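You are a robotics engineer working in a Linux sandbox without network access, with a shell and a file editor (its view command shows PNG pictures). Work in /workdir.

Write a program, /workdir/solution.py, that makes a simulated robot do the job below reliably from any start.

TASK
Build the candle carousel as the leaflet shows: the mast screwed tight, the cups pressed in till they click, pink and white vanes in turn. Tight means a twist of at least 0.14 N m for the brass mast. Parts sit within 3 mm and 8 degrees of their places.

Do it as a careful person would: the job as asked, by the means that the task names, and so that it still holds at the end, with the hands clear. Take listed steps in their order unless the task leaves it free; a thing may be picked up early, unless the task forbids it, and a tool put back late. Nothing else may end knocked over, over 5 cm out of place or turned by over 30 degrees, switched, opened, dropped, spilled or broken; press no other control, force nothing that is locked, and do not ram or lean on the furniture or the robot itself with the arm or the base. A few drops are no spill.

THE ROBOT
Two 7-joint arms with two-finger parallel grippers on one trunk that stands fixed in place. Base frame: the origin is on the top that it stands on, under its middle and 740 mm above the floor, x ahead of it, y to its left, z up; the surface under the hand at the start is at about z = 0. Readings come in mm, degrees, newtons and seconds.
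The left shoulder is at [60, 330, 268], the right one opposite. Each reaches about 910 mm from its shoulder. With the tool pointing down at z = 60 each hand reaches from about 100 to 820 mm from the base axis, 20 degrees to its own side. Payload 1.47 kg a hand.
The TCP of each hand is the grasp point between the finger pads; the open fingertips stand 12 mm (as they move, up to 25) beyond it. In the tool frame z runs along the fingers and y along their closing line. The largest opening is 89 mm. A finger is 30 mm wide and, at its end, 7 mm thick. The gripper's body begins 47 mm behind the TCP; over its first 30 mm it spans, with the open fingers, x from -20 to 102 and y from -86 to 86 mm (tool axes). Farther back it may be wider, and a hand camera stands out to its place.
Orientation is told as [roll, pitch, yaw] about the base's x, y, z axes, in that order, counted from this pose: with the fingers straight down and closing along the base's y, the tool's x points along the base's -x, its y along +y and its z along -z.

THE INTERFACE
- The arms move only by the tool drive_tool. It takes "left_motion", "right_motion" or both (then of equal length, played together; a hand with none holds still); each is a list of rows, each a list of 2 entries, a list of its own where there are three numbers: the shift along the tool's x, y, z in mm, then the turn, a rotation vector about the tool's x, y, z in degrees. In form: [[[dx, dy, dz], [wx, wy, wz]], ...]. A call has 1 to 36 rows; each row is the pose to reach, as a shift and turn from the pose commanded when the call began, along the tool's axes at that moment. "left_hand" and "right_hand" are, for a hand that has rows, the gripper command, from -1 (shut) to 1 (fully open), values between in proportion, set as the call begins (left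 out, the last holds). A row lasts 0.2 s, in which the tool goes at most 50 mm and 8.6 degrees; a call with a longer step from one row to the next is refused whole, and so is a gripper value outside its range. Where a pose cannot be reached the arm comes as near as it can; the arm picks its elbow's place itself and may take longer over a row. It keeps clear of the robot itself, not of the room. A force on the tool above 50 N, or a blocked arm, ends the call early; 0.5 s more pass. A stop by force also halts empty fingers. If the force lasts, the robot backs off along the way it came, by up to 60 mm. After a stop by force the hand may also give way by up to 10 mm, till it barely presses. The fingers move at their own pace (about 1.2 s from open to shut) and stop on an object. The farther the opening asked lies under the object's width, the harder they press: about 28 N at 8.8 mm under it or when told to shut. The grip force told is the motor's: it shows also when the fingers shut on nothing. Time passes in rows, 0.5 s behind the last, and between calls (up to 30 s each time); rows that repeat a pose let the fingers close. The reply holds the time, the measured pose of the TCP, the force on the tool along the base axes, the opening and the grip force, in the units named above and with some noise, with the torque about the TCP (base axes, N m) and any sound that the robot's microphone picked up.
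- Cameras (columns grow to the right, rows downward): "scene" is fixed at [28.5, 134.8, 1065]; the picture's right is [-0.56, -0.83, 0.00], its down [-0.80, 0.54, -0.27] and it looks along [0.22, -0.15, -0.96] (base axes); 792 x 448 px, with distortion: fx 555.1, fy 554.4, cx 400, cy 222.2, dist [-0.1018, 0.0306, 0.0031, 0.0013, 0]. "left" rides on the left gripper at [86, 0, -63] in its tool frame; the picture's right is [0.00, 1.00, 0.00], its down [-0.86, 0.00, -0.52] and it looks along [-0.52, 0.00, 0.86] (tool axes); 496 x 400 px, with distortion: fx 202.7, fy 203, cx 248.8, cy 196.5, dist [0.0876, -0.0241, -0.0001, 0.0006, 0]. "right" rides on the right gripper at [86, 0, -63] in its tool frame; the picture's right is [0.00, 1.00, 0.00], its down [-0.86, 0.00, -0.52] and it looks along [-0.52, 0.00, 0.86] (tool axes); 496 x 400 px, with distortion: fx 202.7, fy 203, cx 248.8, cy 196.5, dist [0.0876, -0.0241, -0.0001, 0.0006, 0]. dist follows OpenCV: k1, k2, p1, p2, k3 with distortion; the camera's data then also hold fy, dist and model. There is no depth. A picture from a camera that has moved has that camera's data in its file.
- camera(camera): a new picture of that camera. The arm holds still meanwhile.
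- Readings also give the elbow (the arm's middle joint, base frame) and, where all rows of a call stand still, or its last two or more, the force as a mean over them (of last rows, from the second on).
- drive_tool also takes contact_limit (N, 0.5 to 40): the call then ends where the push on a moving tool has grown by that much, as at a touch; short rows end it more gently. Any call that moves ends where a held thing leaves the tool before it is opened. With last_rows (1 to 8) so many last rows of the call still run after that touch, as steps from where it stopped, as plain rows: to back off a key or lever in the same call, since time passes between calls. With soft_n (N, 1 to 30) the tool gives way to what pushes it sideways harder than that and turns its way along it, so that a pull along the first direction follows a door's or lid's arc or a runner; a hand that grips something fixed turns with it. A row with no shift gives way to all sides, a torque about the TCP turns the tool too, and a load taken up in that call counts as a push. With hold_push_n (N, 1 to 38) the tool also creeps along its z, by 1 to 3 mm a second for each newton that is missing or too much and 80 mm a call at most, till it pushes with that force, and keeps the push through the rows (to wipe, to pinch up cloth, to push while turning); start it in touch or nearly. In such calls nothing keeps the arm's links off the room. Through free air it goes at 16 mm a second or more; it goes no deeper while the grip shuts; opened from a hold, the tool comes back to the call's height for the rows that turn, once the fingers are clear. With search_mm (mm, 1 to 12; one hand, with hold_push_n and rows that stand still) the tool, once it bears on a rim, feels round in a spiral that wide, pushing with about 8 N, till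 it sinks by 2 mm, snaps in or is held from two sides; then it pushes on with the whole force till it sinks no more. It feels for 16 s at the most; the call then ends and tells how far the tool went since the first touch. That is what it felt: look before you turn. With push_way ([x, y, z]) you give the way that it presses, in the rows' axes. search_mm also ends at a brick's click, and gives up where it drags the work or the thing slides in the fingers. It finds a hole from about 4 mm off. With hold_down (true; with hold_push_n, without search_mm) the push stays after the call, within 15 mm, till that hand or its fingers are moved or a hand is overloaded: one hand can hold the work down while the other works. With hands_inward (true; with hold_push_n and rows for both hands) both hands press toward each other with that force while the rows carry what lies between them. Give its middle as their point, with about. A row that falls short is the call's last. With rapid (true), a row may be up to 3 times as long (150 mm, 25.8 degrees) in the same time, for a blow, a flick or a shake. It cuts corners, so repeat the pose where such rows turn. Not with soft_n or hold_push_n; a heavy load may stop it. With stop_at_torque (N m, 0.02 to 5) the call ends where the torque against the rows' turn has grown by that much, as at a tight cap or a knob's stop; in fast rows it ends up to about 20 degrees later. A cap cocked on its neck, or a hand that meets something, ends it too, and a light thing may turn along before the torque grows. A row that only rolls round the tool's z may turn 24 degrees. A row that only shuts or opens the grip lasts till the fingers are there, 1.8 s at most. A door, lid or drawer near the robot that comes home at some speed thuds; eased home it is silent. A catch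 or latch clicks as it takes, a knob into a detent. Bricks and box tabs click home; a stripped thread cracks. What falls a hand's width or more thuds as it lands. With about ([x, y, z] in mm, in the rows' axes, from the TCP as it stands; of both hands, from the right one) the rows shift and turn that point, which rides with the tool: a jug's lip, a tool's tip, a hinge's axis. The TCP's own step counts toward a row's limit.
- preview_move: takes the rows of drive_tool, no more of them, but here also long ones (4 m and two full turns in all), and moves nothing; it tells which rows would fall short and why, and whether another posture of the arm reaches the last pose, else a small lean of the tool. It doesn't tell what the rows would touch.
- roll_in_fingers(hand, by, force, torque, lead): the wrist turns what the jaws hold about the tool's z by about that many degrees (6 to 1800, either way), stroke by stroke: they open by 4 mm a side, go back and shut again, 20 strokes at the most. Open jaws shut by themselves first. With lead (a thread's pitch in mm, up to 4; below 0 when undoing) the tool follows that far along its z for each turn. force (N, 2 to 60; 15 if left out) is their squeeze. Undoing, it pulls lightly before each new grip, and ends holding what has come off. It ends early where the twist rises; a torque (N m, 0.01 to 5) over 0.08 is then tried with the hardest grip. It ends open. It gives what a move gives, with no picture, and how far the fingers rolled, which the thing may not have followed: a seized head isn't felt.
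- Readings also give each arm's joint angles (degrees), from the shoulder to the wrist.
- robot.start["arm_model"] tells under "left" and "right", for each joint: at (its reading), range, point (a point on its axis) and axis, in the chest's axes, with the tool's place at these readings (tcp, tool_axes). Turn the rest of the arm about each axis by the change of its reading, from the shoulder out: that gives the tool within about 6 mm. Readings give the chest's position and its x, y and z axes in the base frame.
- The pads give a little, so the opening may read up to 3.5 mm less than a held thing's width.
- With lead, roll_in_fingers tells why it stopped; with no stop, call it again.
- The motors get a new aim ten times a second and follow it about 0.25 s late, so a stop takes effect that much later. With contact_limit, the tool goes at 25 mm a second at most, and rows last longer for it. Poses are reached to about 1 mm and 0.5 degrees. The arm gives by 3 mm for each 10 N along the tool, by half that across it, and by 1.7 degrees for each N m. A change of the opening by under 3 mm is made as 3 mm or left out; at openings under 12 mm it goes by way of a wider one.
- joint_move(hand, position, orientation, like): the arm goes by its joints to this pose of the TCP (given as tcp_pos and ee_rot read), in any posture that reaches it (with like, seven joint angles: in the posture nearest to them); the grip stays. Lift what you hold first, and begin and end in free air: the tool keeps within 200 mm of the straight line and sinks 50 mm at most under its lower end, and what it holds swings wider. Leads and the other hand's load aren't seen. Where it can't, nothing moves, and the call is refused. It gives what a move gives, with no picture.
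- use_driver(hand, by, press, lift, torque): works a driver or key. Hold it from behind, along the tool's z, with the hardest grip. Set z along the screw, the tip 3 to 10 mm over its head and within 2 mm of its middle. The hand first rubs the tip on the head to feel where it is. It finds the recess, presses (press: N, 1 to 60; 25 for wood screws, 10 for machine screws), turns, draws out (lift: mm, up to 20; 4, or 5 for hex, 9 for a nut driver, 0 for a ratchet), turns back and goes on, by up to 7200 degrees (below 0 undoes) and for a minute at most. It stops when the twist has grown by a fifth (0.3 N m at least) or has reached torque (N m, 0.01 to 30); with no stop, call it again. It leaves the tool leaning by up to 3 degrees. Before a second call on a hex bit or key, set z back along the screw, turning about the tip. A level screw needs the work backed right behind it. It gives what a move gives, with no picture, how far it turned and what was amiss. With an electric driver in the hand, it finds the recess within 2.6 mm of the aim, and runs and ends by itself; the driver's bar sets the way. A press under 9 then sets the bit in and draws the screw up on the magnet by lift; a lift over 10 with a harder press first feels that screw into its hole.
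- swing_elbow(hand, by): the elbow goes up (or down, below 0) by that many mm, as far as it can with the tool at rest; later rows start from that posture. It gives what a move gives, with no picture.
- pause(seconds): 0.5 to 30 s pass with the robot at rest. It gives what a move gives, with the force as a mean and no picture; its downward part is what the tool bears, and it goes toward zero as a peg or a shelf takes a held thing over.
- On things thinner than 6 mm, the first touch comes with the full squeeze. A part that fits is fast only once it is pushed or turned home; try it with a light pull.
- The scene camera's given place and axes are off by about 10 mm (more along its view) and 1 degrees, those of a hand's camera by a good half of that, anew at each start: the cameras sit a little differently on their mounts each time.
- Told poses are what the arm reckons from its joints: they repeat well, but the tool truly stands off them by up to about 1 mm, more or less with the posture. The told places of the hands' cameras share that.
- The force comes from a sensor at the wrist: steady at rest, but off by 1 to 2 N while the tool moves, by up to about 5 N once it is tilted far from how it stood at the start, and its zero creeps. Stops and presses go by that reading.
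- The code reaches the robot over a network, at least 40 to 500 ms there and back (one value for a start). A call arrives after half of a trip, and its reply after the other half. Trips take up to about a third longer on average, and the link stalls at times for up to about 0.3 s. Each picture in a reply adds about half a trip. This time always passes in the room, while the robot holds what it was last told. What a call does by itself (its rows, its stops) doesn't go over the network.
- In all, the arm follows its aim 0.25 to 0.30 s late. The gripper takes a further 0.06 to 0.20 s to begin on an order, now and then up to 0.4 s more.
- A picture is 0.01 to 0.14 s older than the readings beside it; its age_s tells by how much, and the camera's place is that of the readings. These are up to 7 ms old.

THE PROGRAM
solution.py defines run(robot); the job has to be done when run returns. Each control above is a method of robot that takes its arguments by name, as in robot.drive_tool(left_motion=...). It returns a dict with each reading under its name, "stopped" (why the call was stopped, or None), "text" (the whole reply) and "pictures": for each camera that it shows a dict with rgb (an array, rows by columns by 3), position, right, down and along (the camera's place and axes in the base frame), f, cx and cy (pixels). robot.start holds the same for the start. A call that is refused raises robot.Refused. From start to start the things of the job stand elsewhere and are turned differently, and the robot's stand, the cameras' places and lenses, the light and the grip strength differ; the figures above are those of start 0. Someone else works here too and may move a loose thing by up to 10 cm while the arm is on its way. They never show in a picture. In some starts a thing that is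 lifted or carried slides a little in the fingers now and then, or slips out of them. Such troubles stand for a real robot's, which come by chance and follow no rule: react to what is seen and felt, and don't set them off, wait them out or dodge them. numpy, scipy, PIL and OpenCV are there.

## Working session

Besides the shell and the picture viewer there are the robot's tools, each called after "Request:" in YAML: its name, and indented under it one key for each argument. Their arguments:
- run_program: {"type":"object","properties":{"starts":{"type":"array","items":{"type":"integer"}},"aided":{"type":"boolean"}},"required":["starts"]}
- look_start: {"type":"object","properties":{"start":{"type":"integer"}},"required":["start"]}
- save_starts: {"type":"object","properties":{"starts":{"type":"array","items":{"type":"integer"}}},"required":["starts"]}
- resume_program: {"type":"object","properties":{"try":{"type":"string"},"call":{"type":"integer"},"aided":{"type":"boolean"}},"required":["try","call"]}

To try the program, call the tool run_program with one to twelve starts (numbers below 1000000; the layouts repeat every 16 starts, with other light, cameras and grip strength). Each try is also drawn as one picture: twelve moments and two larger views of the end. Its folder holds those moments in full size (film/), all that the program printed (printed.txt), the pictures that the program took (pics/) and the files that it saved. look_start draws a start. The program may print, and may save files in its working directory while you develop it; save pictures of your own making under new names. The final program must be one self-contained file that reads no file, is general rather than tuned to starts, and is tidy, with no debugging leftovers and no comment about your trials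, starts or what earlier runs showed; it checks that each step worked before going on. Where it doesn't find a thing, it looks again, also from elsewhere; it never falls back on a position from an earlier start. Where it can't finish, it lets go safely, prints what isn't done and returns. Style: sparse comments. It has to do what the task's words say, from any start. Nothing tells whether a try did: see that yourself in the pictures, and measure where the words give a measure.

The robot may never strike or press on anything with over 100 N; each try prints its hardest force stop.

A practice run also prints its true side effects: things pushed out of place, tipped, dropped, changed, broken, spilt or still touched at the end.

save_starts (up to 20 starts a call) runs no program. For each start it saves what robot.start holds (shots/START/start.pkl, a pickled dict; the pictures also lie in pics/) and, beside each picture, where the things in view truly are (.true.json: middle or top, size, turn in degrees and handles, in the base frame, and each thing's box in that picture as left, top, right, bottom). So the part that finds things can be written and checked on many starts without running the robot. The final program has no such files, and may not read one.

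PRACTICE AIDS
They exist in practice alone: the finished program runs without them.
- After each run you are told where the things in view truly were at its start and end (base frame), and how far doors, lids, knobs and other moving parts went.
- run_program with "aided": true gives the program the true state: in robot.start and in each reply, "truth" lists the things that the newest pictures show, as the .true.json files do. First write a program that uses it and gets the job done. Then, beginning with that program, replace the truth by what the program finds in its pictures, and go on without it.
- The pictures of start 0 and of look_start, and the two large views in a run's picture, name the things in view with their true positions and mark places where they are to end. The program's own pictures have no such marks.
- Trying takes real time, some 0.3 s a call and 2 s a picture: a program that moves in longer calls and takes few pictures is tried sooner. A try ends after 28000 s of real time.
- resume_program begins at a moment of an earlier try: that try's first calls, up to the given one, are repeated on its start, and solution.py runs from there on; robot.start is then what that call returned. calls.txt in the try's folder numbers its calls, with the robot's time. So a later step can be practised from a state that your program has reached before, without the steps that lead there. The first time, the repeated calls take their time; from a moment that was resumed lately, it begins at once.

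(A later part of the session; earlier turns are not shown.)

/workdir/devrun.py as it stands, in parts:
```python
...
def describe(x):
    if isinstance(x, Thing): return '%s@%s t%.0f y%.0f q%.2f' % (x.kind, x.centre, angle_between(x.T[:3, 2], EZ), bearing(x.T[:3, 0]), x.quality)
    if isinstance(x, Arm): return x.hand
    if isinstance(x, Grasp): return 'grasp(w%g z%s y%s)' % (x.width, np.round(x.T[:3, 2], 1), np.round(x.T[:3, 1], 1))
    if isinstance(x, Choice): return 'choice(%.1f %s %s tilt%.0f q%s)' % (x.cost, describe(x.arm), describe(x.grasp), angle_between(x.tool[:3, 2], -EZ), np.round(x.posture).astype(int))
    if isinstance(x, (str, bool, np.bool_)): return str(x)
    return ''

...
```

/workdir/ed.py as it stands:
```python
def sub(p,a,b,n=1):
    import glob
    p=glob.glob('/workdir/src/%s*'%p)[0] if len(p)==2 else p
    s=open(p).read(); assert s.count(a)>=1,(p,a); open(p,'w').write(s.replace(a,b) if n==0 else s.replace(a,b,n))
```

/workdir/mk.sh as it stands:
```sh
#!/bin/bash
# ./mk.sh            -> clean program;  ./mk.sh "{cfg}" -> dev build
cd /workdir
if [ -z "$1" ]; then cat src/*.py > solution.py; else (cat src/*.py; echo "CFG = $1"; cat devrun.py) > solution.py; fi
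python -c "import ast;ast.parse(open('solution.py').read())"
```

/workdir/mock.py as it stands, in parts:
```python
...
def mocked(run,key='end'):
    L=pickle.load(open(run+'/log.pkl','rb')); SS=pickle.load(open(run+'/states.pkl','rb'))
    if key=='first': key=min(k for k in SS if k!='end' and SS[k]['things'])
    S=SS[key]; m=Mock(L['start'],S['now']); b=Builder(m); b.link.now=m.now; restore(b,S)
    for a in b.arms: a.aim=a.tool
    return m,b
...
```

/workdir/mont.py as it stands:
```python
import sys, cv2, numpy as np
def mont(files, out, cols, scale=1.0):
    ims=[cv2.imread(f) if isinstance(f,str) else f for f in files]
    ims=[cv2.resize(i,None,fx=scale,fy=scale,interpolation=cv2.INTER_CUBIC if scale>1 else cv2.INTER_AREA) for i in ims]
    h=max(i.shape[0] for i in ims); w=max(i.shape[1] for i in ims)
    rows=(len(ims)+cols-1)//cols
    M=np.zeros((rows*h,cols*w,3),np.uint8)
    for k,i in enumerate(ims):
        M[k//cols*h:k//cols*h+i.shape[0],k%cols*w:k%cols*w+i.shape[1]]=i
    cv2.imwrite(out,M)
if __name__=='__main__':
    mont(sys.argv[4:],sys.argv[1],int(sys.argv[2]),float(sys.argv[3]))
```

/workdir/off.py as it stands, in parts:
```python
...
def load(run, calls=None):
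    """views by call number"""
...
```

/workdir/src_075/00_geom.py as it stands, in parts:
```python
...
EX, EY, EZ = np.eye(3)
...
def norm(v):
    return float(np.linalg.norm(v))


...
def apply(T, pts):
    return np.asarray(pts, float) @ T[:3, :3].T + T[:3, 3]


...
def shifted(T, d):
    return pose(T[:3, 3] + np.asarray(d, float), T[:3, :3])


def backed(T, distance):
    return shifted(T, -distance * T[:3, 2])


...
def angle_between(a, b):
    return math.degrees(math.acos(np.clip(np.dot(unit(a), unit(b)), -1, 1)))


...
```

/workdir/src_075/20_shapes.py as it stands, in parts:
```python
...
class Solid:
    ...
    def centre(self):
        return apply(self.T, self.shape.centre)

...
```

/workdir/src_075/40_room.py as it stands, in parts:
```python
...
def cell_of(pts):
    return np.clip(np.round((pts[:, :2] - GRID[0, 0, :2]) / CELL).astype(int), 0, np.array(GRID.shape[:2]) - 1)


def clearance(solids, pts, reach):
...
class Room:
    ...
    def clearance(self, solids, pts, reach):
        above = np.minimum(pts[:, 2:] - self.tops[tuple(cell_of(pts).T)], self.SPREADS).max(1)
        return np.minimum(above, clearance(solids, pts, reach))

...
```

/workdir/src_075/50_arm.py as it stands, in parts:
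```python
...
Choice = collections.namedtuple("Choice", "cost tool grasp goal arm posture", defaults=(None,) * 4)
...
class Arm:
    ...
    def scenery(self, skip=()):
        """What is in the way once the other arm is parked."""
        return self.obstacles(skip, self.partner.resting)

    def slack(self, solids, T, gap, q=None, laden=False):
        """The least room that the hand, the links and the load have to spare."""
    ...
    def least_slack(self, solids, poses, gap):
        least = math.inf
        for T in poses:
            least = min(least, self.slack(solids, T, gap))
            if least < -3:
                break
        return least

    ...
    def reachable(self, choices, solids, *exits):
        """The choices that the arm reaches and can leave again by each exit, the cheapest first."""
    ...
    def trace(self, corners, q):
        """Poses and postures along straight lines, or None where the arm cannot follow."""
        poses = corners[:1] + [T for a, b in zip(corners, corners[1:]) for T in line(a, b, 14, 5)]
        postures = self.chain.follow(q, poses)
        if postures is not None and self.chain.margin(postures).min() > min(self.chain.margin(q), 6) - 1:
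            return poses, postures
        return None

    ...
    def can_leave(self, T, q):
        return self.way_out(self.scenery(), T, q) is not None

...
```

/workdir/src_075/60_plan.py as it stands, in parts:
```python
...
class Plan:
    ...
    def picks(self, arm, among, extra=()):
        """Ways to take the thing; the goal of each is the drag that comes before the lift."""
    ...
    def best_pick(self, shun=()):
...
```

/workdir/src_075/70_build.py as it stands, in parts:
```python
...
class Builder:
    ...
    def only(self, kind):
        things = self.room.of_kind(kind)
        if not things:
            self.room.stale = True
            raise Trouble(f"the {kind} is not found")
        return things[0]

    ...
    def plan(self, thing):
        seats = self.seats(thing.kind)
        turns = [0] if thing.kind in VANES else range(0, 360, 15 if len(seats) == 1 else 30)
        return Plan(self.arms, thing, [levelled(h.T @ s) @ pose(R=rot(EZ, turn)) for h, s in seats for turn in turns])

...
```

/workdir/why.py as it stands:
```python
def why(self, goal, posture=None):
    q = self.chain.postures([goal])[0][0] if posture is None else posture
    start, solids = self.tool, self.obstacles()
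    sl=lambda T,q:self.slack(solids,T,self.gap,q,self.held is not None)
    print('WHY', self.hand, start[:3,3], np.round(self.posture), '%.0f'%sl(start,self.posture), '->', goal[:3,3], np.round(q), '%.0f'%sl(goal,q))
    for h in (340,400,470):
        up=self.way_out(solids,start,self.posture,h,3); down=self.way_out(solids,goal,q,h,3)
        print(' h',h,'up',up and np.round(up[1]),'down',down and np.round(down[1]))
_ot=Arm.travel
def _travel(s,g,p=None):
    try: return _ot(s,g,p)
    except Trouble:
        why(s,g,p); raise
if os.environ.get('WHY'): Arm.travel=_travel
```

Request:
run_program:
  starts: [313]
  aided: true

```text
start 313: the program ran to its end; ended at 772 s after 294 calls; force stops 0; side effects: none; picture: runs/078_start313/film.png
truly, at the start (base frame, mm): carousel base middle [359.0, 253.0, 17.0], turned -84.0 degrees; toadstool deck middle [176.0, 459.0, 16.0], turned 48.0 degrees; red chime candle middle [351.0, 566.0, 39.0], turned -92.0 degrees; red chime candle middle [350.0, 526.0, 39.0], turned -92.0 degrees; red chime candle middle [349.0, 486.0, 39.0], turned -92.0 degrees; red chime candle middle [348.0, 446.0, 39.0], turned -92.0 degrees; rotor hub middle [127.0, 37.0, 46.0], turned 60.0 degrees; pink vane middle [583.0, -83.0, 8.0], turned -63.0 degrees; white vane middle [282.0, -115.0, 12.0], turned 156.0 degrees; pink vane middle [178.0, -90.0, 24.0], turned 160.0 degrees; white vane middle [191.0, 228.0, 12.0], turned -111.0 degrees; pink vane middle [277.0, -42.0, 24.0], turned 179.0 degrees; white vane middle [433.0, -110.0, 12.0], turned -111.0 degrees; brass mast middle [456.0, 453.0, 92.0], turned -92.0 degrees; brass candle cup middle [203.0, 368.0, 13.0], turned -64.0 degrees; brass candle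 cup middle [174.0, 619.0, 13.0], turned -93.0 degrees
truly, at the end (base frame, mm): carousel base middle [358.0, 256.0, 17.0], turned -104.0 degrees; toadstool deck middle [441.0, 24.0, 16.0], turned -165.0 degrees; red chime candle middle [351.0, 566.0, 39.0], turned -92.0 degrees; red chime candle middle [350.0, 526.0, 39.0], turned -92.0 degrees; red chime candle middle [349.0, 486.0, 39.0], turned -92.0 degrees; red chime candle middle [348.0, 446.0, 39.0], turned -92.0 degrees; rotor hub middle [127.0, 37.0, 46.0], turned 60.0 degrees; pink vane middle [583.0, -83.0, 8.0], turned -63.0 degrees; white vane middle [282.0, -115.0, 12.0], turned 156.0 degrees; pink vane middle [178.0, -90.0, 24.0], turned 160.0 degrees; white vane middle [191.0, 228.0, 12.0], turned -111.0 degrees; pink vane middle [277.0, -42.0, 24.0], turned 179.0 degrees; white vane middle [433.0, -110.0, 12.0], turned -111.0 degrees; brass mast middle [358.0, 256.0, 102.0], turned -163.0 degrees; brass candle cup middle [203.0, 368.0, 13.0], turned -64.0 degrees; brass candle cup middle [174.0, 619.0, 13.0], turned -93.0 degrees
Setback: the deck has to be taken afresh.
Setback: the deck has to be taken afresh.
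Setback: the deck has to be taken afresh.
calls 294 pics 59 cpu 197 left 17
```

```bash
cd /workdir && ./mk.sh; ./tr.sh 078 s 0 400 190 | tail -50; sed -n 150,300p src/50_arm.py
```

```text
103: track base@[356.9 256. 17.5] t0 y31 q0.75 True TRUE [1.1 -1. -0.5] t0 y-104
117: track base@[357.6 256.6 17.5] t0 y31 q0.92 True TRUE [0.4 -0.6 -0.5] t0 y-104
117: ==== step at call 117 mount a deck cpu 43
125: track deck@[175.7 459.5 16.] t0 y49 q0.65 True TRUE [0.3 -0.5 -0.] t0 y48
125: >> take deck@[175.7 459.5 16.] t0 y49 q0.65 choice(37.7 left grasp(w57.4 z[-0. -0.7 -0.8] y[-1. 0. -0.]) tilt41 q[-73 -8 -13 171 39 52 -161]) 
132: track deck@[175.6 459.6 16.1] t0 y48 q0.64 True TRUE [0.4 -0.6 -0.1] t0 y48
140: grip [-0.4 -0. -0.] [0. -0.5 0.] chg 0.7/0.4 q0.67 TRUE [0.6 -0.2 -0.4] t0 y49
140: >> lay_down left
152: !! TROUBLE in step the deck has to be taken afresh
152: ==== step at call 152 mount a deck cpu 79
152: >> survey
200: track base@[357.5 256.1 17.5] t0 y31 q0.84 True TRUE [0.5 -0.1 -0.5] t0 y-104
200: in_place deck [0. 0. 0.] [0. -0. 0.] True
200: in_place deck [-0. 0. 0.] [0. -0. 0.] True
200: in_place deck [0. -0. 0.] [0. -0. 0.] True
200: in_place deck [0. 0. 0.] [0. 0. -0.] True
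200: in_place deck [-0. -0. 0.] [-0. -0. -0.] True
200: in_place deck [0. 0. 0.] [0. 0. -0.] True
200: in_place deck [-0. 0. 0.] [-0. -0. -0.] True
200: in_place deck [-0. 0. 0.] [-0. 0. -0.] True
200: in_place deck [0. 0. 0.] [0. -0. 0.] True
208: track deck@[440.4 24.4 15.8] t0 y-60 q0.73 True TRUE [-0.4 -0.4 0.2] t0 y-180
208: >> take deck@[440.4 24.4 15.8] t0 y-60 q0.73 choice(34.5 right grasp(w57.4 z[0.6 -0.2 -0.8] y[-0.3 -1. 0.]) tilt41 q[62 47 -7 86 -25 77 143]) 
212: track deck@[440.7 24.5 16.3] t0 y-60 q0.71 True TRUE [-0.7 -0.5 -0.3] t0 y-180
220: grip [0. 0.2 0.5] [-0. -0.1 -0.] chg 0.5/0.0 q0.69 TRUE [-0.4 -0.1 -0.5] t0 y-180
220: >> lay_down right
224: !! TROUBLE in step the deck has to be taken afresh
224: ==== step at call 224 mount a deck cpu 142
224: >> survey
271: track base@[358. 256. 17.5] t0 y31 q0.89 True TRUE [0. -0. -0.5] t0 y-104
271: in_place deck [0. -0. 0.] [0. 0. -0.] True
271: in_place deck [0. 0. 0.] [-0. -0. 0.] True
271: in_place deck [0. -0. 0.] [0. -0. 0.] True
271: in_place deck [0. 0. 0.] [0. -0. -0.] True
271: in_place deck [0. 0. 0.] [0. -0. -0.] True
271: in_place deck [0. 0. 0.] [0. -0. -0.] True
271: in_place deck [-0. -0. 0.] [0. 0. -0.] True
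271: in_place deck [0. 0. -0.] [-0. 0. 0.] True
271: in_place deck [0. -0. 0.] [0. 0. -0.] True
271: in_place hub [-0.2 1.8 -0.2] [0. 0. -0.5] True
271: in_place hub [1.2 -1.1 0.4] [0. -0. 2.5] True
271: in_place hub [-3.4 -1.2 -3.1] [0. -0. 0.9] True
271: in_place hub [1.2 -1.1 0.4] [0. -0. 2.5] True
279: track deck@[471.4 -7.9 15.9] t0 y-44 q0.75 True TRUE [0.6 -0.1 0.1] t0 y-164
279: >> take deck@[471.4 -7.9 15.9] t0 y-44 q0.75 choice(39.4 left grasp(w57.4 z[-0.4 0.7 -0.6] y[0.9 0.5 0.]) tilt50 q[60 55 -6 75 -31 87 142]) 
282: track deck@[471.5 -7.9 16.2] t0 y-45 q0.74 True TRUE [0.5 -0.1 -0.2] t0 y-164
290: grip [-0.2 0.3 0.1] [-0. 0.1 -0.] chg 0.3/0.0 q0.64 TRUE [0.8 -0.2 -0.3] t0 y-165
290: >> lay_down left
294: !! TROUBLE in step the deck has to be taken afresh
294: ==== step at call 294 mount a deck cpu 197
        return next((P for P in poses if all(self.slack(solids, P, gap) > 6 for gap in gaps)), self.berth)

    def passable(self, solids, poses, postures, margin, ends=(0, -1)):
        """Whether a way keeps a fair margin, apart from near these ends."""
        def spare(k):
            return self.slack(solids, poses[k], self.gap, postures[k], self.held is not None)
        steps = np.diff(np.array(poses), axis=0)
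        run = np.cumsum(np.append(0, np.linalg.norm(steps[:, :3] * [80, 80, 80, 1], axis=(1, 2))))
        need = np.min([np.full(len(run), margin)] + [spare(k) + 0.05 * np.abs(run - run[k]) for k in ends], 0) - 1.5
        return all(spare(k) > need[k] for k in np.argsort(np.arange(len(poses)) % 4, kind="stable"))

    def reachable(self, choices, solids, *exits):
        """The choices that the arm reaches and can leave again by each exit, the cheapest first."""
        def crowding(T):
            return 5 * ramp(norm((T[:3, 3] - self.partner.chain.shoulder)[:2]), 300, 130)
        found = [c._replace(cost=c.cost + crowding(c.tool) + self.chain.strain(q)[0], arm=self, posture=q)
                 for c, postures in zip(choices, self.chain.postures([c.tool for c in choices])) for q in postures[:2]]
        for leave in exits:
            if found:
                before = np.array([c.posture for c in found])
                after, ok = self.chain.refine(np.array([leave(c.tool) for c in found]), before, steps=12)
                ok &= (np.abs(after - before).max(1) < 50) & (np.minimum(self.chain.margin(before), self.chain.margin(after)) > 5)
                found = sorted(itertools.compress(found, ok), key=lambda c: c.cost)
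        return (c for c in found if self.link_slack(solids, c.posture) > 4)

    # ---- driving

    def act(self, name, **options):
        """Makes a call and checks that the load is still in the fingers."""
        self.parked = False
        reply = self.link.call(name, **options)
        if self.held is not None:
            self.held.T = self.tool @ inv(self.grip)
            if 0.9 < self.gap < 0.6 * self.grasp.width - 0.2:
                self.grasp = copy.copy(self.grasp).rough(self.gap)
                raise Trouble(f"the {self.held.kind} has slid in the fingers")
            if self.gap < 0.6 * self.grasp.width - 0.2:
                lost, self.held = self.held, None
                self.room.things.remove(lost)
                self.room.stale = True
                raise Trouble(f"the {lost.kind} left the fingers")
        return reply

    def drive(self, rows, gap=None, **options):
        if gap is not None:
            options[self.hand + "_hand"] = float(np.clip(2 * gap / OPEN - 1, -1, 1))
        return self.act("drive_tool", **{self.hand + "_motion": rows}, **options)

    def move(self, goal, step=35, again=True, **options):
        """Goes there in a straight line; tells whether a touch ended the move."""
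        poses = line(self.commanded, goal, step, min(7, step))
        for first in range(0, len(poses), 35):
            part, origin = poses[first:first + 35], self.commanded
            rows = [inv(origin) @ T for T in part + part[-1:]]
            self.aim = part[-1]
            stopped = self.drive([[T[:3, 3].tolist(), rotvec(T[:3, :3]).tolist()] for T in rows], **options)["stopped"]
            if stopped:
                self.aim = self.tool
                if "contact_limit" in options and "as was asked" in stopped:
                    return True
                raise Trouble(f"the {self.hand} arm was stopped: {stopped}")
        if np.dot(apart(self.tool, goal), [1, 1.5]) < 6:
            return False
        if not again or apart(self.tool, goal)[0] > 15:
            self.barred.append(line(self.tool, goal, 8, 5)[0])
            raise Trouble(f"the {self.hand} arm fell short")
        self.aim = self.tool
        return self.move(goal, step, False, **options)

    def shift(self, d, step=35, **options):
        return self.move(shifted(self.meant, d), step, **options)

    def set_gap(self, gap):
        self.opening = gap
        if abs(gap - self.gap) > 2.5:
            self.drive([STILL] * 2, gap)

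    def ready(self, gap):
        """Sets the opening of the empty hand, higher up if the fingers would brush something here."""
        if abs(gap - self.gap) > 2.5:
            sweep = [gap] + [g for g in range(0, 89, 11) if min(gap, self.gap) < g < max(gap, self.gap)]
            spot = self.roomy(self.tool, sweep)
            if apart(spot, self.tool)[0] > 3:
                self.travel(spot)
        self.set_gap(gap)

    def press(self, force, rows=6, **options):
        self.drive([STILL] * rows, hold_push_n=force, push_way=(-self.tool[2, :3]).tolist(), **options)
        self.aim = self.tool

    def ease(self):
        """Takes the push off the tool."""
        for _ in range(3):
            if self.push > 5:
                self.drive([[(0.3 * self.push * self.tool[2, :3]).tolist(), [0, 0, 0]]] * 3)
        self.aim = self.tool

    def swing(self, posture):
        """Goes there by the joints, in short legs that keep to the arc."""
        span = np.abs(posture - self.posture).max()
        self.aim = self.chain.forward(posture)[0][0]
        angles = Rotation.from_matrix(self.aim[:3, :3] @ DOWN).as_euler("xyz", degrees=True)
        if span < 55:
            try:
                self.act("joint_move", hand=self.hand, position=self.aim[:3, 3].tolist(), orientation=angles.tolist(),
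                         like=posture.tolist())
                return
            except Refusal:
                if span < 20:
                    raise
        for leg in np.linspace(self.posture, posture, max(int(span / 45) + 2, 3))[1:]:
            self.swing(leg)

    def trace(self, corners, q):
        """Poses and postures along straight lines, or None where the arm cannot follow."""
        poses = corners[:1] + [T for a, b in zip(corners, corners[1:]) for T in line(a, b, 14, 5)]
        postures = self.chain.follow(q, poses)
        if postures is not None and self.chain.margin(postures).min() > min(self.chain.margin(q), 6) - 1:
            return poses, postures
        return None

    def climb(self, T, height):
        """The corners of a way up from that pose that ends within easy reach."""
        out = (T[:3, 3] - 200 * T[:3, 2] - self.chain.shoulder) * [1, 1, 0]
        pull = (np.clip(norm(out), 230, 560) - norm(out)) * unit(out) * (height > 200)
        if norm(pull) < 10:
            return [T, raised(T, height)]
        return [T, raised(T, min(height, 170)), shifted(raised(T, height), pull)]

    def way_out(self, solids, T, q, height=340, margin=6):
        """Corners and last posture of a free way up, with a step aside if need be."""
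        start = bearing([400, self.side * 150, 0] - T[:3, 3])
        asides = [size * heading(start + turn) + lift * EZ
                  for size, lift in ((45, 30), (100, 110)) for turn in (0, 60, -60, 120, -120, 180)]
        for aside in [np.zeros(3)] + asides:
            corners = [T] + self.climb(shifted(T, aside), height)
            way = self.trace(corners, q)
            if way and self.passable(solids, *way, margin, [0]):
                return corners, way[1][-1]
        return None

    def can_leave(self, T, q):
        return self.way_out(self.scenery(), T, q) is not None

    def leads_on(self, solids, T, q, choice):
        """Whether the links get from there to the chosen pose."""
        way = choice and self.trace([T, choice.tool], q)
        return not choice or way and min(self.link_slack(solids, q) for q in way[1]) > 2

    def travel(self, goal, choice=None, again=True):
        """Goes there through free air (straight, over the top, or else by the joints), ready to go on to the choice."""
```

```bash
cd /workdir && sed -n 60,150p src/50_arm.py; cat > t104.py <<'E'
exec(open('mock.py').read())
run=glob.glob('runs/078*')[0]
SS=pickle.load(open(run+'/states.pkl','rb')); print(list(SS))
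tiles=[]
for key in (117,200,271):
    m,b=mocked(run,key)
    deck=b.only('deck'); plan=b.plan(deck)
    h=b.room.tops[...,0]
    im=cv2.applyColorMap(np.clip(h*2,0,255).astype(np.uint8),cv2.COLORMAP_JET)
    for t in b.room.things:
        c=cell_of(t.centre[None])[0]; cv2.circle(im,(int(c[1]),int(c[0])),2,(255,255,255),-1)
    tiles.append(cv2.resize(im[::-1,::-1],None,fx=1.2,fy=1.2,interpolation=cv2.INTER_NEAREST))
    print('key',key,[(t.kind,t.centre.round()) for t in b.room.things if norm((t.centre-b.only('base').centre)[:2])<200])
    for arm in b.arms:
        solids=arm.scenery([deck])
        fams={g.family for g in plan.grasps if g.final}
        for g in fams:
            sl=[];ch=[]
            for goal in plan.goals:
                T=goal@g.T
                way=[T,backed(T,20),backed(T,50)]+[shifted(T,h*EZ) for h in np.arange(20,175,25)]
                s=arm.least_slack(solids,way,g.width+10); sl.append(round(s,1)); ch.append(Choice(0,T,goal=goal))
            ex=(lambda T: backed(T, 60), lambda T: shifted(T, 190 * EZ))
            print(arm.hand,'tilt%.0f'%angle_between(g.T[:3,2],-EZ),'slack',min(sl),max(sl),'reach',len(list(arm.reachable(ch,solids))),len(list(arm.reachable(ch,solids,*ex))))
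cv2.imwrite('v/a.png',np.vstack(tiles))
E
python t104.py
```

```text
    @property
    def tool(self):
        return tcp_of(self.link.now, self.hand)

    @property
    def posture(self):
        return np.array(self.link.now[self.hand + "_joint angles"], float)

    @property
    def gap(self):
        return self.link.now[self.hand + "_finger_gap"]

    @property
    def push(self):
        """The upward force on the tool."""
        return self.link.now[self.hand + "_wrist_force"][2]

    @property
    def meant(self):
        """The pose last aimed at, unless the tool has left it."""
        distance, angle = apart(self.aim, self.tool)
        return self.aim if distance < 3 and angle < 2 else self.tool

    @property
    def commanded(self):
        """An estimate of the pose from which the robot counts the next rows."""
        return blend(self.meant, self.tool, 0.5)

    def look(self):
        return View(self.link.call("camera", camera=self.hand)["pictures"][self.hand], self.eye, self.tool, self.gap)

    # ---- keeping clear

    def make_cloud(self, gap):
        """Points on the hand, and how much room each needs."""
        parts = [shape.points for shape in fingers(gap) + (self.body,)]
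        return np.concatenate(parts), np.repeat([1.0, 3.0, 5.0], [len(p) for p in parts])

    def joints(self, q):
        """Centres of the balls that stand for the links; the forearm and the elbow bow out to one side."""
        T, places, axes = (a[0] for a in self.chain.forward(q))
        forearm = axes[4] * np.dot(axes[4], places[3] - places[4])
        spine = ([places[0] + s * (places[2] - places[0]) for s in (0.4, 0.7, 1)] + [places[3]]
                 + [places[4] + s * forearm for s in (0.9, 0.67, 0.45, 0.22, 0)] + [apply(T, [0, 0, z]) for z in (-230, -275)])
        bow = [places[4] + s * forearm + self.side * out * axes[5] for s, out in ((0, 64), (0.17, 72), (0.33, 48))]
        return np.array(spine + bow + [p + self.side * 62 * axes[3] for p in (places[3], places[4] + 0.8 * forearm)])

    def hand_solids(self, T, gap):
        return [Solid(shape, T) for shape in fingers(round(gap)) + (self.body,)]

    def solids(self, T, gap, q, extra=0):
        links = [Solid(ball(r + extra), pose(c)) for r, c in zip(LINK_RADII, self.joints(q))]
        return self.hand_solids(T, gap) + [self.girth] + links

    def obstacles(self, skip=(), partner=None):
        other = self.partner
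        things = [t for t in self.room.things if t is not self.held and t not in skip]
        if partner is None:
            partner = other.solids(other.tool, other.gap, other.posture, SHYNESS * other.parked)
        return things + self.room.trunk + partner

    def scenery(self, skip=()):
        """What is in the way once the other arm is parked."""
        return self.obstacles(skip, self.partner.resting)

    def slack(self, solids, T, gap, q=None, laden=False):
        """The least room that the hand, the links and the load have to spare."""
        pts, need = self.cloud(round(gap))
        spare = [self.room.clearance(solids + [self.column], apply(T, pts), 20) - need]
        spare += [np.dot(apart(T, barred), [1, 1.5]) - 10 for barred in self.barred]
        if laden:
            spare.append(self.room.clearance(solids, apply(T @ inv(self.grip), self.held.shape.points), 16))
        if q is not None:
            spare.append(self.link_slack(solids, q))
        return min(s.min() for s in spare)

    def link_slack(self, solids, q):
        return (self.room.clearance(solids, self.joints(q), 88) - LINK_RADII).min()

    def least_slack(self, solids, poses, gap):
        least = math.inf
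        for T in poses:
            least = min(least, self.slack(solids, T, gap))
            if least < -3:
                break
        return least

    def roomy(self, T, gaps):
        """That pose, or the first one over it, where the hand has room at all these openings."""
        solids, poses = self.obstacles(), (shifted(T, h * EZ) for h in (0, 30, 60, 100, 160))
        return next((P for P in poses if all(self.slack(solids, P, gap) > 6 for gap in gaps)), self.berth)
[2, 47, 69, 100, 117, 152, 200, 224, 271, 294, 'end']
key 117 [('base', array([358., 257.,  17.])), ('mast', array([358., 257., 102.])), ('cup', array([501., 198.,  13.])), ('cup', array([203., 368.,  13.])), ('candle', array([348., 446.,  43.])), ('white vane', array([191., 228.,  13.]))]
left tilt50 slack -3.9 -3.8 reach 44 31
left tilt41 slack 6.6 6.7 reach 38 27
left tilt41 slack -3.7 -3.6 reach 45 31
left tilt50 slack -5.6 15.0 reach 36 25
right tilt50 slack -15.2 -0.9 reach 15 10
right tilt41 slack -18.6 6.7 reach 17 13
right tilt41 slack -3.4 -3.4 reach 15 12
right tilt50 slack -15.2 15.0 reach 15 11
key 200 [('base', array([358., 256.,  17.])), ('mast', array([358., 256., 102.])), ('cup', array([501., 199.,  13.])), ('cup', array([203., 368.,  13.])), ('candle', array([348., 446.,  43.])), ('white vane', array([191., 228.,  13.]))]
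left tilt50 slack -3.9 -3.8 reach 44 31
left tilt41 slack 6.6 6.7 reach 38 27
left tilt41 slack -3.7 -3.6 reach 45 31
left tilt50 slack -5.6 15.0 reach 36 26
right tilt50 slack -15.2 -0.9 reach 15 10
right tilt41 slack -18.5 6.7 reach 17 13
right tilt41 slack -3.4 -3.4 reach 16 13
right tilt50 slack -15.2 15.0 reach 15 11
key 271 [('base', array([358., 256.,  17.])), ('mast', array([358., 256., 102.])), ('cup', array([501., 199.,  13.])), ('cup', array([203., 368.,  13.])), ('candle', array([348., 446.,  43.])), ('white vane', array([191., 228.,  12.]))]
left tilt50 slack -3.9 -3.8 reach 44 31
left tilt41 slack 6.6 6.7 reach 38 27
left tilt41 slack -3.7 -3.6 reach 45 31
left tilt50 slack -5.2 15.0 reach 37 26
right tilt50 slack -14.8 -0.9 reach 15 10
right tilt41 slack -17.9 6.7 reach 17 13
right tilt41 slack -3.4 -3.4 reach 16 13
right tilt50 slack -14.8 15.0 reach 15 11
```

View /workdir/v/a.png

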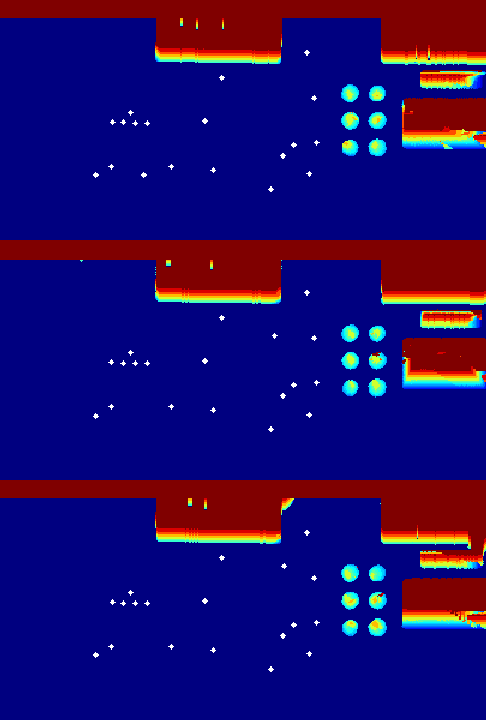

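```bash
cd /workdir && cat > t105.py <<'E'
exec(open('mock.py').read())
run=glob.glob('runs/078*')[0]
for key in (117,200,271):
    m,b=mocked(run,key)
    deck=b.only('deck'); plan=b.plan(deck)
    fams=[]
    for g in plan.grasps:
        if g.final and g.family not in fams: fams.append(g.family)
    print('key',key, 'goals',len(plan.goals))
    for arm in b.arms:
        for i,f in enumerate(fams):
            p=plan.best_put(arm,f)
            among=[g for g in plan.grasps if g.family is f]
            pk=plan.picks(arm,among)
            solids=arm.scenery([deck]); T=plan.goals[0]@f.T
            way=[T,backed(T,20),backed(T,50)]+[shifted(T,h*EZ) for h in np.arange(20,175,25)]
            print(arm.hand,i,'cost',f.cost,'tilt%.0f'%angle_between(f.T[:3,2],-EZ),'xz%.1f'%f.T[2,0],'put',p and round(p.cost,1),'picks',len(pk),pk and round(pk[0].cost,1),'leave',[int(all(arm.can_leave(T,c.posture) for T in (backed(c.tool,60),shifted(c.tool,c.goal+70*EZ)))) for c in pk[:4]], np.round([arm.slack(solids,W,67.4) for W in way]))
        for among in ([g for g in plan.grasps if g.cost < 4], [g for g in plan.grasps if g.cost >= 4]):
            print('   ',collections.Counter(fams.index(c.grasp.family) if c.grasp.family in fams else -1 for c in plan.picks(arm,among)))
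    t0=time.time(); print(describe(plan.best_pick()), time.time()-t0)
E
python t105.py
```

```text
key 117 goals 24
left 0 cost 0 tilt41 xz-0.7 put 0.0 picks 0 [] leave [] [ 7. 15. 15. 11. 12. 15. 15. 15. 15. 15.]
left 1 cost 1 tilt41 xz0.7 put None picks 26 7.2 leave [1, 1, 1, 1] [-4.  1. 15.  5. 15. 15. 15. 15. 15. 15.]
left 2 cost 4 tilt50 xz-0.8 put 0.0 picks 0 [] leave [] [15. 15. 15. 15. 15. 15. 15. 15. 15. 15.]
left 3 cost 5 tilt50 xz0.8 put None picks 29 11.5 leave [1, 1, 1, 1] [-4.  9. 15.  8. 15. 15. 15. 15. 15. 15.]
    Counter({1: 26})
    Counter({3: 29})
right 0 cost 0 tilt41 xz-0.7 put 0.2 picks 0 [] leave [] [ 7. 15. 15. 11. 12. 15. 15. 15. 15. 15.]
right 1 cost 1 tilt41 xz0.7 put None picks 0 [] leave [] [-3.  9. 15. 12. 15. 15. 15. 15. 15. 15.]
right 2 cost 4 tilt50 xz-0.8 put 0.2 picks 0 [] leave [] [15. 15. 15. 15. 15. 15. 15. 15. 15. 15.]
right 3 cost 5 tilt50 xz0.8 put None picks 0 [] leave [] [-1. 14. 15. 15. 15. 15. 15. 15. 15. 15.]
    Counter()
    Counter()
choice(37.2 left grasp(w57.4 z[-0.  -0.7 -0.8] y[-1.  0. -0.]) tilt41 q[ -73   -8  -13  171   39   52 -161]) 12.25762128829956
key 200 goals 24
left 0 cost 0 tilt41 xz-0.7 put 0.0 picks 0 [] leave [] [ 7. 15. 15. 11. 12. 15. 15. 15. 15. 15.]
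left 1 cost 1 tilt41 xz0.7 put None picks 23 4.2 leave [1, 1, 1, 1] [-4.  1. 15.  5. 15. 15. 15. 15. 15. 15.]
left 2 cost 4 tilt50 xz-0.8 put 0.0 picks 0 [] leave [] [15. 15. 15. 15. 15. 15. 15. 15. 15. 15.]
left 3 cost 5 tilt50 xz0.8 put None picks 15 9.2 leave [1, 1, 1, 1] [-4.  9. 15.  8. 15. 15. 15. 15. 15. 15.]
    Counter({1: 23})
    Counter({3: 15})
right 0 cost 0 tilt41 xz-0.7 put 0.2 picks 0 [] leave [] [ 7. 15. 15. 11. 12. 15. 15. 15. 15. 15.]
right 1 cost 1 tilt41 xz0.7 put None picks 24 4.2 leave [1, 1, 1, 1] [-3.  9. 15. 12. 15. 15. 15. 15. 15. 15.]
right 2 cost 4 tilt50 xz-0.8 put 0.2 picks 0 [] leave [] [15. 15. 15. 15. 15. 15. 15. 15. 15. 15.]
right 3 cost 5 tilt50 xz0.8 put None picks 18 9.2 leave [1, 1, 1, 1] [-1. 14. 15. 15. 15. 15. 15. 15. 15. 15.]
    Counter({1: 24})
    Counter({3: 18})
choice(34.2 right grasp(w57.4 z[ 0.6 -0.2 -0.8] y[-0.3 -1.   0. ]) tilt41 q[ 62  47  -8  86 -25  77 143]) 17.909372568130493
key 271 goals 24
left 0 cost 0 tilt41 xz-0.7 put 0.0 picks 0 [] leave [] [ 7. 15. 15. 11. 12. 15. 15. 15. 15. 15.]
left 1 cost 1 tilt41 xz0.7 put None picks 17 4.2 leave [1, 1, 1, 1] [-4.  1. 15.  5. 15. 15. 15. 15. 15. 15.]
left 2 cost 4 tilt50 xz-0.8 put 0.0 picks 0 [] leave [] [15. 15. 15. 15. 15. 15. 15. 15. 15. 15.]
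left 3 cost 5 tilt50 xz0.8 put None picks 14 9.2 leave [1, 1, 1, 1] [-4.  9. 15.  8. 15. 15. 15. 15. 15. 15.]
    Counter({1: 17})
    Counter({3: 14})
right 0 cost 0 tilt41 xz-0.7 put 0.2 picks 0 [] leave [] [ 7. 15. 15. 11. 12. 15. 15. 15. 15. 15.]
right 1 cost 1 tilt41 xz0.7 put None picks 17 4.2 leave [1, 1, 1, 1] [-3.  9. 15. 12. 15. 15. 15. 15. 15. 15.]
right 2 cost 4 tilt50 xz-0.8 put 0.2 picks 0 [] leave [] [15. 15. 15. 15. 15. 15. 15. 15. 15. 15.]
right 3 cost 5 tilt50 xz0.8 put None picks 17 9.2 leave [1, 1, 1, 1] [-1. 14. 15. 15. 15. 15. 15. 15. 15. 15.]
    Counter({1: 17})
    Counter({3: 17})
choice(34.2 left grasp(w57.4 z[-0.3  0.6 -0.8] y[ 0.9  0.5 -0. ]) tilt41 q[ 56  48  -5  84 -28  77 142]) 15.147888660430908
```

```bash
cd /workdir && grep -n "def hand_body" -A22 src/20_shapes.py; grep -n "def fingers" -B8 -A22 src/20_shapes.py; grep -n '"deck"\|"mast"' src/20_shapes.py; sed -n 1,58p src/50_arm.py; cat > t106.py <<'E'
exec(open('mock.py').read())
run=glob.glob('runs/078*')[0]
m,b=mocked(run,117)
deck=b.only('deck'); plan=b.plan(deck)
fams=[]
for g in plan.grasps:
    if g.final and g.family not in fams: fams.append(g.family)
for arm in b.arms:
    print(arm.hand,'mount',arm.mount if np.ndim(arm.mount)==1 else np.round(arm.mount,2))
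    for i,f in enumerate(fams):
        pts,need=arm.cloud(67)
        T=plan.goals[0]@f.T
        r=[]
        for s in (b.only('mast'),b.only('base')):
            c=clearance([s],apply(T,pts),20)-need; k=c.argmin(); r.append((s.kind,round(c[k],1),pts[k].round(),need[k]))
        z=apply(deck.T@f.T,pts)[:,2]-need; k=z.argmin()
        print(i,r,'table',round(z[k],1),pts[k].round(),need[k])
E
python t106.py; for s in 313 308 316 312 201; do python - <<E
import json,glob,numpy as np
for h in ('left','right'):
    f=glob.glob('runs/*start$s/pics/000_%s.json'%h)[0]; j=json.load(open(f)); print($s,h,{k:np.round(j[k],2).tolist() for k in j if k in('position','along')})
E
done
```

```text
186:def hand_body(camera):
187-    """Palm, wrist and camera in the tool frame; camera is that camera's pose there."""
188-    sections = ((22, 50, -46), (31, 52, -80), (38, 47, -145))
189-    palm = [(a * x * u, b * y * v, z) for x, y, z in sections for u, v in ((1, 0.5), (0.7, 1)) for a in (-1, 1) for b in (-1, 1)]
190-    eye = apply(camera, list(itertools.product((-15, 15), (-15, 15), (-32, 2))))
191-    strut = [p + d for p in (apply(camera, [0, 0, -18]), np.array([34.0, 0, -119])) for d in itertools.product((-6, 6), repeat=3)]
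192-    return Shape([Piece(palm), turned([(39, -145), (39, -200)], sides=12), box((-57, -28), (-17, 17), (-116, -78)),
193-                  box((-11, 11), (-56, 56), (-173, -150)), Piece(eye), Piece(strut)], spacing=9)
165-
166-
167-def finger_tip(gap):
168-    """How far the fingertips stand beyond the TCP."""
169-    return 55 * math.cos(finger_swing(gap)) - 30
170-
171-
172-@functools.lru_cache(maxsize=None)
173:def fingers(gap):
174-    inner, tip, swing = gap / 2, finger_tip(gap), finger_swing(gap)
175-    bulge = [(35 + r * math.sin(swing + a), -91 + r * math.cos(swing + a)) for r, a in ((61, 0.25), (55, 0.52), (28, 0.9))]
176-    pieces, links = [], []
177-    for s in (-1, 1):
178-        pieces += [box((-15.3, 15.3), (s * inner, s * (inner + 7.7)), (tip - 41, tip)),
179-                   box((-8.5, 8.5), (s * (inner + 7.7), s * (inner + 14)), (tip - 41, tip - 8))]
180-        root = [(inner + 1, tip - 41), (inner + 15, tip - 39), (12, -76), (35, -85)]
181-        links += [Piece([(x, s * y, z) for y, z in root for x in (-15, 15)]),
182-                  Piece([(x, s * y, z) for y, z in root[1:] + bulge for x in (-7, 7)])]
183-    return Shape(pieces, spacing=3.5), Shape(links, spacing=9)
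184-
185-
186-def hand_body(camera):
187-    """Palm, wrist and camera in the tool frame; camera is that camera's pose there."""
188-    sections = ((22, 50, -46), (31, 52, -80), (38, 47, -145))
189-    palm = [(a * x * u, b * y * v, z) for x, y, z in sections for u, v in ((1, 0.5), (0.7, 1)) for a in (-1, 1) for b in (-1, 1)]
190-    eye = apply(camera, list(itertools.product((-15, 15), (-15, 15), (-32, 2))))
191-    strut = [p + d for p in (apply(camera, [0, 0, -18]), np.array([34.0, 0, -119])) for d in itertools.product((-6, 6), repeat=3)]
192-    return Shape([Piece(palm), turned([(39, -145), (39, -200)], sides=12), box((-57, -28), (-17, 17), (-116, -78)),
193-                  box((-11, 11), (-56, 56), (-173, -150)), Piece(eye), Piece(strut)], spacing=9)
130:    "mast": Shape([turned([(12, 0), (12, BOSS_TOP)], "brass"), turned([(4, BOSS_TOP), (4, 128)], "brass", sides=16),
132:    "deck": Shape([turned([(28.7, 0), (28.7, 12)], "green", sides=48)]


# ---------------------------------------------------------------- moving

OPEN = 88.8
STILL = [[0, 0, 0], [0, 0, 0]]
LINK_RADII = (58, 58, 58, 64, 54, 52, 52, 52, 62, 46, 44, 46, 42, 40, 54, 52)
SHYNESS = 65  # how far the robot keeps one arm from the other
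HEIGHTS = (0, 140, 200, 270, 340, 400, 470, 540)
Choice = collections.namedtuple("Choice", "cost tool grasp goal arm posture", defaults=(None,) * 4)


class Trouble(Exception):
    """A step did not work out."""


class Refusal(Trouble):
    """The robot did not take an order."""


class Link:
    """The robot, its newest readings, and whether a click has been heard."""

    def __init__(self, robot):
        self.robot, self.now, self.clicked = robot, robot.start, False

    def call(self, name, **options):
        try:
            reply = getattr(self.robot, name)(**options)
        except self.robot.Refused as refusal:
            raise Refusal(f"{name} was refused: {refusal}") from refusal
        if "left_tcp_pos" in reply:
            self.now = reply
        self.clicked |= "snap" in reply.get("text", "")
        return reply


class Arm:
    """One arm: its camera, its load, and its ways round the things in the room."""

    def __init__(self, link, room, hand):
        self.link, self.room, self.hand = link, room, hand
        self.side = 1 if hand == "left" else -1
        self.chain, self.eye = Chain(link.now, hand), Eye()
        foot = pose(self.chain.shoulder * [1, 1, 0])
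        plinth = [ring(66, z, (x, 0), 48) for x in (-28, 17) for z in (0, 65)] + [ring(64, 112)]
        self.column = Solid(Shape([Piece(np.concatenate(plinth)), turned([(62, 110), (82, 180), (82, 330)])]), foot)
        self.girth = Solid(Shape([turned([(84, 0), (84, 95)]), turned([(82, 90), (130, 170), (130, 330)])]), foot)
        self.aim, self.opening, self.partner, self.parked = self.tool, OPEN, None, False
        self.held, self.grasp, self.grip, self.barred = None, None, None, []
        view = View(link.now["pictures"][hand], self.eye, self.tool, self.gap)
        fit([], [view], reaches=(30, 30, 15, 8, 4, 2), eyes=[self.eye])
        self.mount = inv(self.tool) @ view.camera
        self.body = hand_body(self.mount)
        self.cloud = functools.lru_cache(maxsize=None)(self.make_cloud)
        self.berth = pose([330, self.side * 650, 420], tool_down(self.side * 190))
        self.home = self.chain.postures([pose([390, self.side * 230, 420], tool_down(180))])[0][0]
        self.resting = self.solids(self.berth, OPEN, self.chain.postures([self.berth])[0][0], SHYNESS)
left mount [[ -0.   -0.8  -0.5  81.1]
 [  1.   -0.    0.   -4.1]
 [ -0.   -0.5   0.8 -57. ]
 [  0.    0.    0.    1. ]]
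0 [('mast', np.float64(6.7), array([-57.,  -2., -78.]), np.float64(5.0)), ('base', np.float64(15.0), array([ -36.,  -27., -145.]), np.float64(5.0))] table -1.5 [ 93. -19. -47.] 5.0
1 [('mast', np.float64(-3.7), array([ 67.,   3., -63.]), np.float64(5.0)), ('base', np.float64(15.0), array([ -36.,  -27., -145.]), np.float64(5.0))] table 3.2 [-15.  41.  19.] 1.0
2 [('mast', np.float64(15.0), array([ -36.,  -27., -145.]), np.float64(5.0)), ('base', np.float64(15.0), array([ -36.,  -27., -145.]), np.float64(5.0))] table -17.6 [ 93. -19. -47.] 5.0
3 [('mast', np.float64(-3.8), array([ 80.,  -4., -55.]), np.float64(5.0)), ('base', np.float64(15.0), array([ -36.,  -27., -145.]), np.float64(5.0))] table 3.1 [-15.  41.  19.] 1.0
right mount [[ -0.   -0.9  -0.5  86.7]
 [  1.   -0.    0.   -2.3]
 [ -0.   -0.5   0.9 -62.3]
 [  0.    0.    0.    1. ]]
0 [('mast', np.float64(6.7), array([-57.,  -2., -78.]), np.float64(5.0)), ('base', np.float64(15.0), array([ -36.,  -27., -145.]), np.float64(5.0))] table -1.1 [ 99. -17. -53.] 5.0
1 [('mast', np.float64(-3.4), array([ 73.,   1., -68.]), np.float64(5.0)), ('base', np.float64(15.0), array([ -36.,  -27., -145.]), np.float64(5.0))] table 3.2 [-15.  41.  19.] 1.0
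2 [('mast', np.float64(15.0), array([ -36.,  -27., -145.]), np.float64(5.0)), ('base', np.float64(15.0), array([ -36.,  -27., -145.]), np.float64(5.0))] table -18.4 [ 99. -17. -53.] 5.0
3 [('mast', np.float64(-0.9), array([ 89.,   1., -59.]), np.float64(5.0)), ('base', np.float64(15.0), array([ -36.,  -27., -145.]), np.float64(5.0))] table 3.1 [-15.  41.  19.] 1.0
313 left {'position': [-18.6, 730.9, 335.1], 'along': [0.52, -0.0, -0.86]}
313 right {'position': [376.5, 10.4, 340.5], 'along': [0.52, 0.0, -0.86]}
308 left {'position': [290.7, 106.9, 365.1], 'along': [0.52, 0.0, -0.86]}
308 right {'position': [323.2, -215.5, 375.3], 'along': [0.52, 0.0, -0.86]}
316 left {'position': [395.2, 126.7, 340.6], 'along': [0.52, 0.0, -0.86]}
316 right {'position': [280.2, -283.5, 402.1], 'along': [0.52, 0.0, -0.86]}
312 left {'position': [270.8, 534.9, 416.1], 'along': [0.52, -0.0, -0.86]}
312 right {'position': [303.2, 43.5, 386.8], 'along': [0.52, -0.0, -0.86]}
201 left {'position': [-17.8, 731.0, 325.5], 'along': [0.52, 0.0, -0.85]}
201 right {'position': [302.1, 52.1, 365.7], 'along': [0.52, -0.0, -0.86]}
```

```bash
cd /workdir && nproc && python - <<'E'
from ed import sub
sub('60','''"deck": [(57.4, 5.5, 41, 10), (57.4, 5.5, 50, 11), (57.4, 9, 180, 0)],''','''"deck": [(57.4, 5.5, 41, 10), (57.4, 5.5, 39, 10), (57.4, 5.5, 37.5, 10), (57.4, 5.5, 50, 11), (57.4, 9, 180, 0)],''')
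E
./mk.sh; cat off.py | head; python t106.py | sed 's/np.float64//g; s/array//g'; ls -d runs/0[4-7]*/log.pkl | tr '\n' ' '
```

```text
2
import glob as _g
for _f in sorted(_g.glob('/workdir/src/*.py')): exec(compile(open(_f).read(),_f,'exec'))
import pickle,time,glob,sys,json
from mont import mont
np.set_printoptions(suppress=True,precision=2,linewidth=170)
def load(run, calls=None):
    """views by call number"""
    run=glob.glob('/workdir/runs/'+run+'*')[0]
    L=pickle.load(open(run+'/log.pkl','rb')); SS=pickle.load(open(run+'/states.pkl','rb')); now=L['start']; out={}
    eyes={h:Eye() for h in HANDS}
left mount [[ -0.   -0.8  -0.5  81.1]
 [  1.   -0.    0.   -4.1]
 [ -0.   -0.5   0.8 -57. ]
 [  0.    0.    0.    1. ]]
0 [('mast', (6.7), ([-57.,  -2., -78.]), (5.0)), ('base', (15.0), ([ -36.,  -27., -145.]), (5.0))] table -1.5 [ 93. -19. -47.] 5.0
1 [('mast', (-3.7), ([ 67.,   3., -63.]), (5.0)), ('base', (15.0), ([ -36.,  -27., -145.]), (5.0))] table 3.2 [-15.  41.  19.] 1.0
2 [('mast', (2.5), ([-57.,  -2., -78.]), (5.0)), ('base', (15.0), ([ -36.,  -27., -145.]), (5.0))] table 2.3 [ 93. -19. -47.] 5.0
3 [('mast', (-0.6), ([-57.,  -2., -78.]), (5.0)), ('base', (15.0), ([ -36.,  -27., -145.]), (5.0))] table 3.5 [ 15. -41.  19.] 1.0
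4 [('mast', (15.0), ([ -36.,  -27., -145.]), (5.0)), ('base', (15.0), ([ -36.,  -27., -145.]), (5.0))] table -17.6 [ 93. -19. -47.] 5.0
5 [('mast', (-1.8), ([ 71.,   0., -77.]), (5.0)), ('base', (15.0), ([ -36.,  -27., -145.]), (5.0))] table 3.4 [-15.  41.  19.] 1.0
6 [('mast', (0.2), ([ 71.,   0., -77.]), (5.0)), ('base', (15.0), ([ -36.,  -27., -145.]), (5.0))] table 3.5 [-15.  41.  19.] 1.0
7 [('mast', (-3.8), ([ 80.,  -4., -55.]), (5.0)), ('base', (15.0), ([ -36.,  -27., -145.]), (5.0))] table 3.1 [-15.  41.  19.] 1.0
right mount [[ -0.   -0.9  -0.5  86.7]
 [  1.   -0.    0.   -2.3]
 [ -0.   -0.5   0.9 -62.3]
 [  0.    0.    0.    1. ]]
0 [('mast', (6.7), ([-57.,  -2., -78.]), (5.0)), ('base', (15.0), ([ -36.,  -27., -145.]), (5.0))] table -1.1 [ 99. -17. -53.] 5.0
1 [('mast', (-3.4), ([ 73.,   1., -68.]), (5.0)), ('base', (15.0), ([ -36.,  -27., -145.]), (5.0))] table 3.2 [-15.  41.  19.] 1.0
2 [('mast', (2.5), ([-57.,  -2., -78.]), (5.0)), ('base', (15.0), ([ -36.,  -27., -145.]), (5.0))] table 2.9 [ 99. -17. -53.] 5.0
3 [('mast', (-0.6), ([-57.,  -2., -78.]), (5.0)), ('base', (15.0), ([ -36.,  -27., -145.]), (5.0))] table 3.5 [ 15. -41.  19.] 1.0
4 [('mast', (15.0), ([ -36.,  -27., -145.]), (5.0)), ('base', (15.0), ([ -36.,  -27., -145.]), (5.0))] table -18.4 [ 99. -17. -53.] 5.0
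5 [('mast', (0.0), ([ 73.,   1., -68.]), (5.0)), ('base', (15.0), ([ -36.,  -27., -145.]), (5.0))] table 3.4 [-15.  41.  19.] 1.0
6 [('mast', (3.2), ([ 73.,   1., -68.]), (5.0)), ('base', (15.0), ([ -36.,  -27., -145.]), (5.0))] table 3.5 [-15.  41.  19.] 1.0
7 [('mast', (-0.9), ([ 89.,   1., -59.]), (5.0)), ('base', (15.0), ([ -36.,  -27., -145.]), (5.0))] table 3.1 [-15.  41.  19.] 1.0
runs/040_start0/log.pkl runs/041_start2/log.pkl runs/042_start10/log.pkl runs/042_start11/log.pkl runs/042_start8/log.pkl runs/042_start9/log.pkl runs/043_start11/log.pkl runs/043_start15/log.pkl runs/043_start2/log.pkl runs/043_start4/log.pkl runs/044_start8/log.pkl runs/045_start12/log.pkl runs/045_start13/log.pkl runs/045_start14/log.pkl runs/045_start15/log.pkl runs/046_start14/log.pkl runs/047_start11/log.pkl runs/048_start13/log.pkl runs/048_start29/log.pkl runs/049_start16/log.pkl runs/049_start17/log.pkl runs/049_start28/log.pkl runs/049_start45/log.pkl runs/050_start45/log.pkl runs/051_start45/log.pkl runs/052_start18/log.pkl runs/052_start19/log.pkl runs/052_start20/log.pkl runs/052_start21/log.pkl runs/053_start22/log.pkl runs/053_start23/log.pkl runs/053_start33/log.pkl runs/053_start61/log.pkl runs/054_start34/log.pkl runs/054_start35/log.pkl runs/054_start36/log.pkl runs/054_start37/log.pkl runs/055_start38/log.pkl runs/055_start39/log.pkl runs/055_start40/log.pkl runs/055_start41/log.pkl runs/055_start42/log.pkl runs/055_start43/log.pkl runs/058_start101/log.pkl runs/058_start104/log.pkl runs/058_start108/log.pkl runs/058_start109/log.pkl runs/058_start110/log.pkl runs/058_start112/log.pkl runs/059_start117/log.pkl runs/059_start118/log.pkl runs/059_start119/log.pkl runs/059_start122/log.pkl runs/062_start116/log.pkl runs/062_start120/log.pkl runs/062_start121/log.pkl runs/062_start123/log.pkl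 runs/062_start124/log.pkl runs/062_start125/log.pkl runs/063_start116/log.pkl runs/063_start134/log.pkl runs/063_start138/log.pkl runs/063_start141/log.pkl runs/064_start116/log.pkl runs/065_start116/log.pkl runs/069_start202/log.pkl runs/069_start203/log.pkl runs/071_start202/log.pkl runs/072_start202/log.pkl runs/073_start202/log.pkl runs/074_start215/log.pkl runs/077_start313/log.pkl runs/078_start313/log.pkl 
```

```bash
cd /workdir && python - <<'E'
import glob,re,numpy as np,collections
C=collections.Counter()
for f in sorted(glob.glob('runs/0[4-7]*/trace.txt')):
    for l in open(f):
        m=re.search(r'>> take deck@\[(.*?)\].*choice\(([\d.]+) (\w+) grasp\(w57.4 z\[(.*?)\] y\[(.*?)\]\) tilt(\d+)',l)
        if m:
            z,y=[np.array(m[i].split(),float) for i in (4,5)]
            k=('low' if np.cross(y,z)[2]<0 else 'high', 'mat' if float(m[1].split()[2])<22 else 'stand', m[6])
            C[k]+=1
            if k[0]=='high': print(f,m[2],k)
print(C)
E
```

```text
runs/042_start9/trace.txt 23.8 ('high', 'mat', '41')
runs/045_start12/trace.txt 8.1 ('high', 'mat', '41')
runs/054_start37/trace.txt 5.3 ('high', 'stand', '41')
runs/058_start108/trace.txt 8.0 ('high', 'mat', '41')
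runs/062_start116/trace.txt 8.2 ('high', 'mat', '41')
runs/062_start123/trace.txt 7.8 ('high', 'mat', '41')
runs/063_start116/trace.txt 36.6 ('high', 'mat', '41')
runs/078_start313/trace.txt 37.7 ('high', 'mat', '41')
runs/078_start313/trace.txt 34.5 ('high', 'mat', '41')
runs/078_start313/trace.txt 39.4 ('high', 'mat', '50')
Counter({('low', 'stand', '41'): 41, ('high', 'mat', '41'): 8, ('low', 'mat', '41'): 6, ('high', 'stand', '41'): 1, ('high', 'mat', '50'): 1})
```

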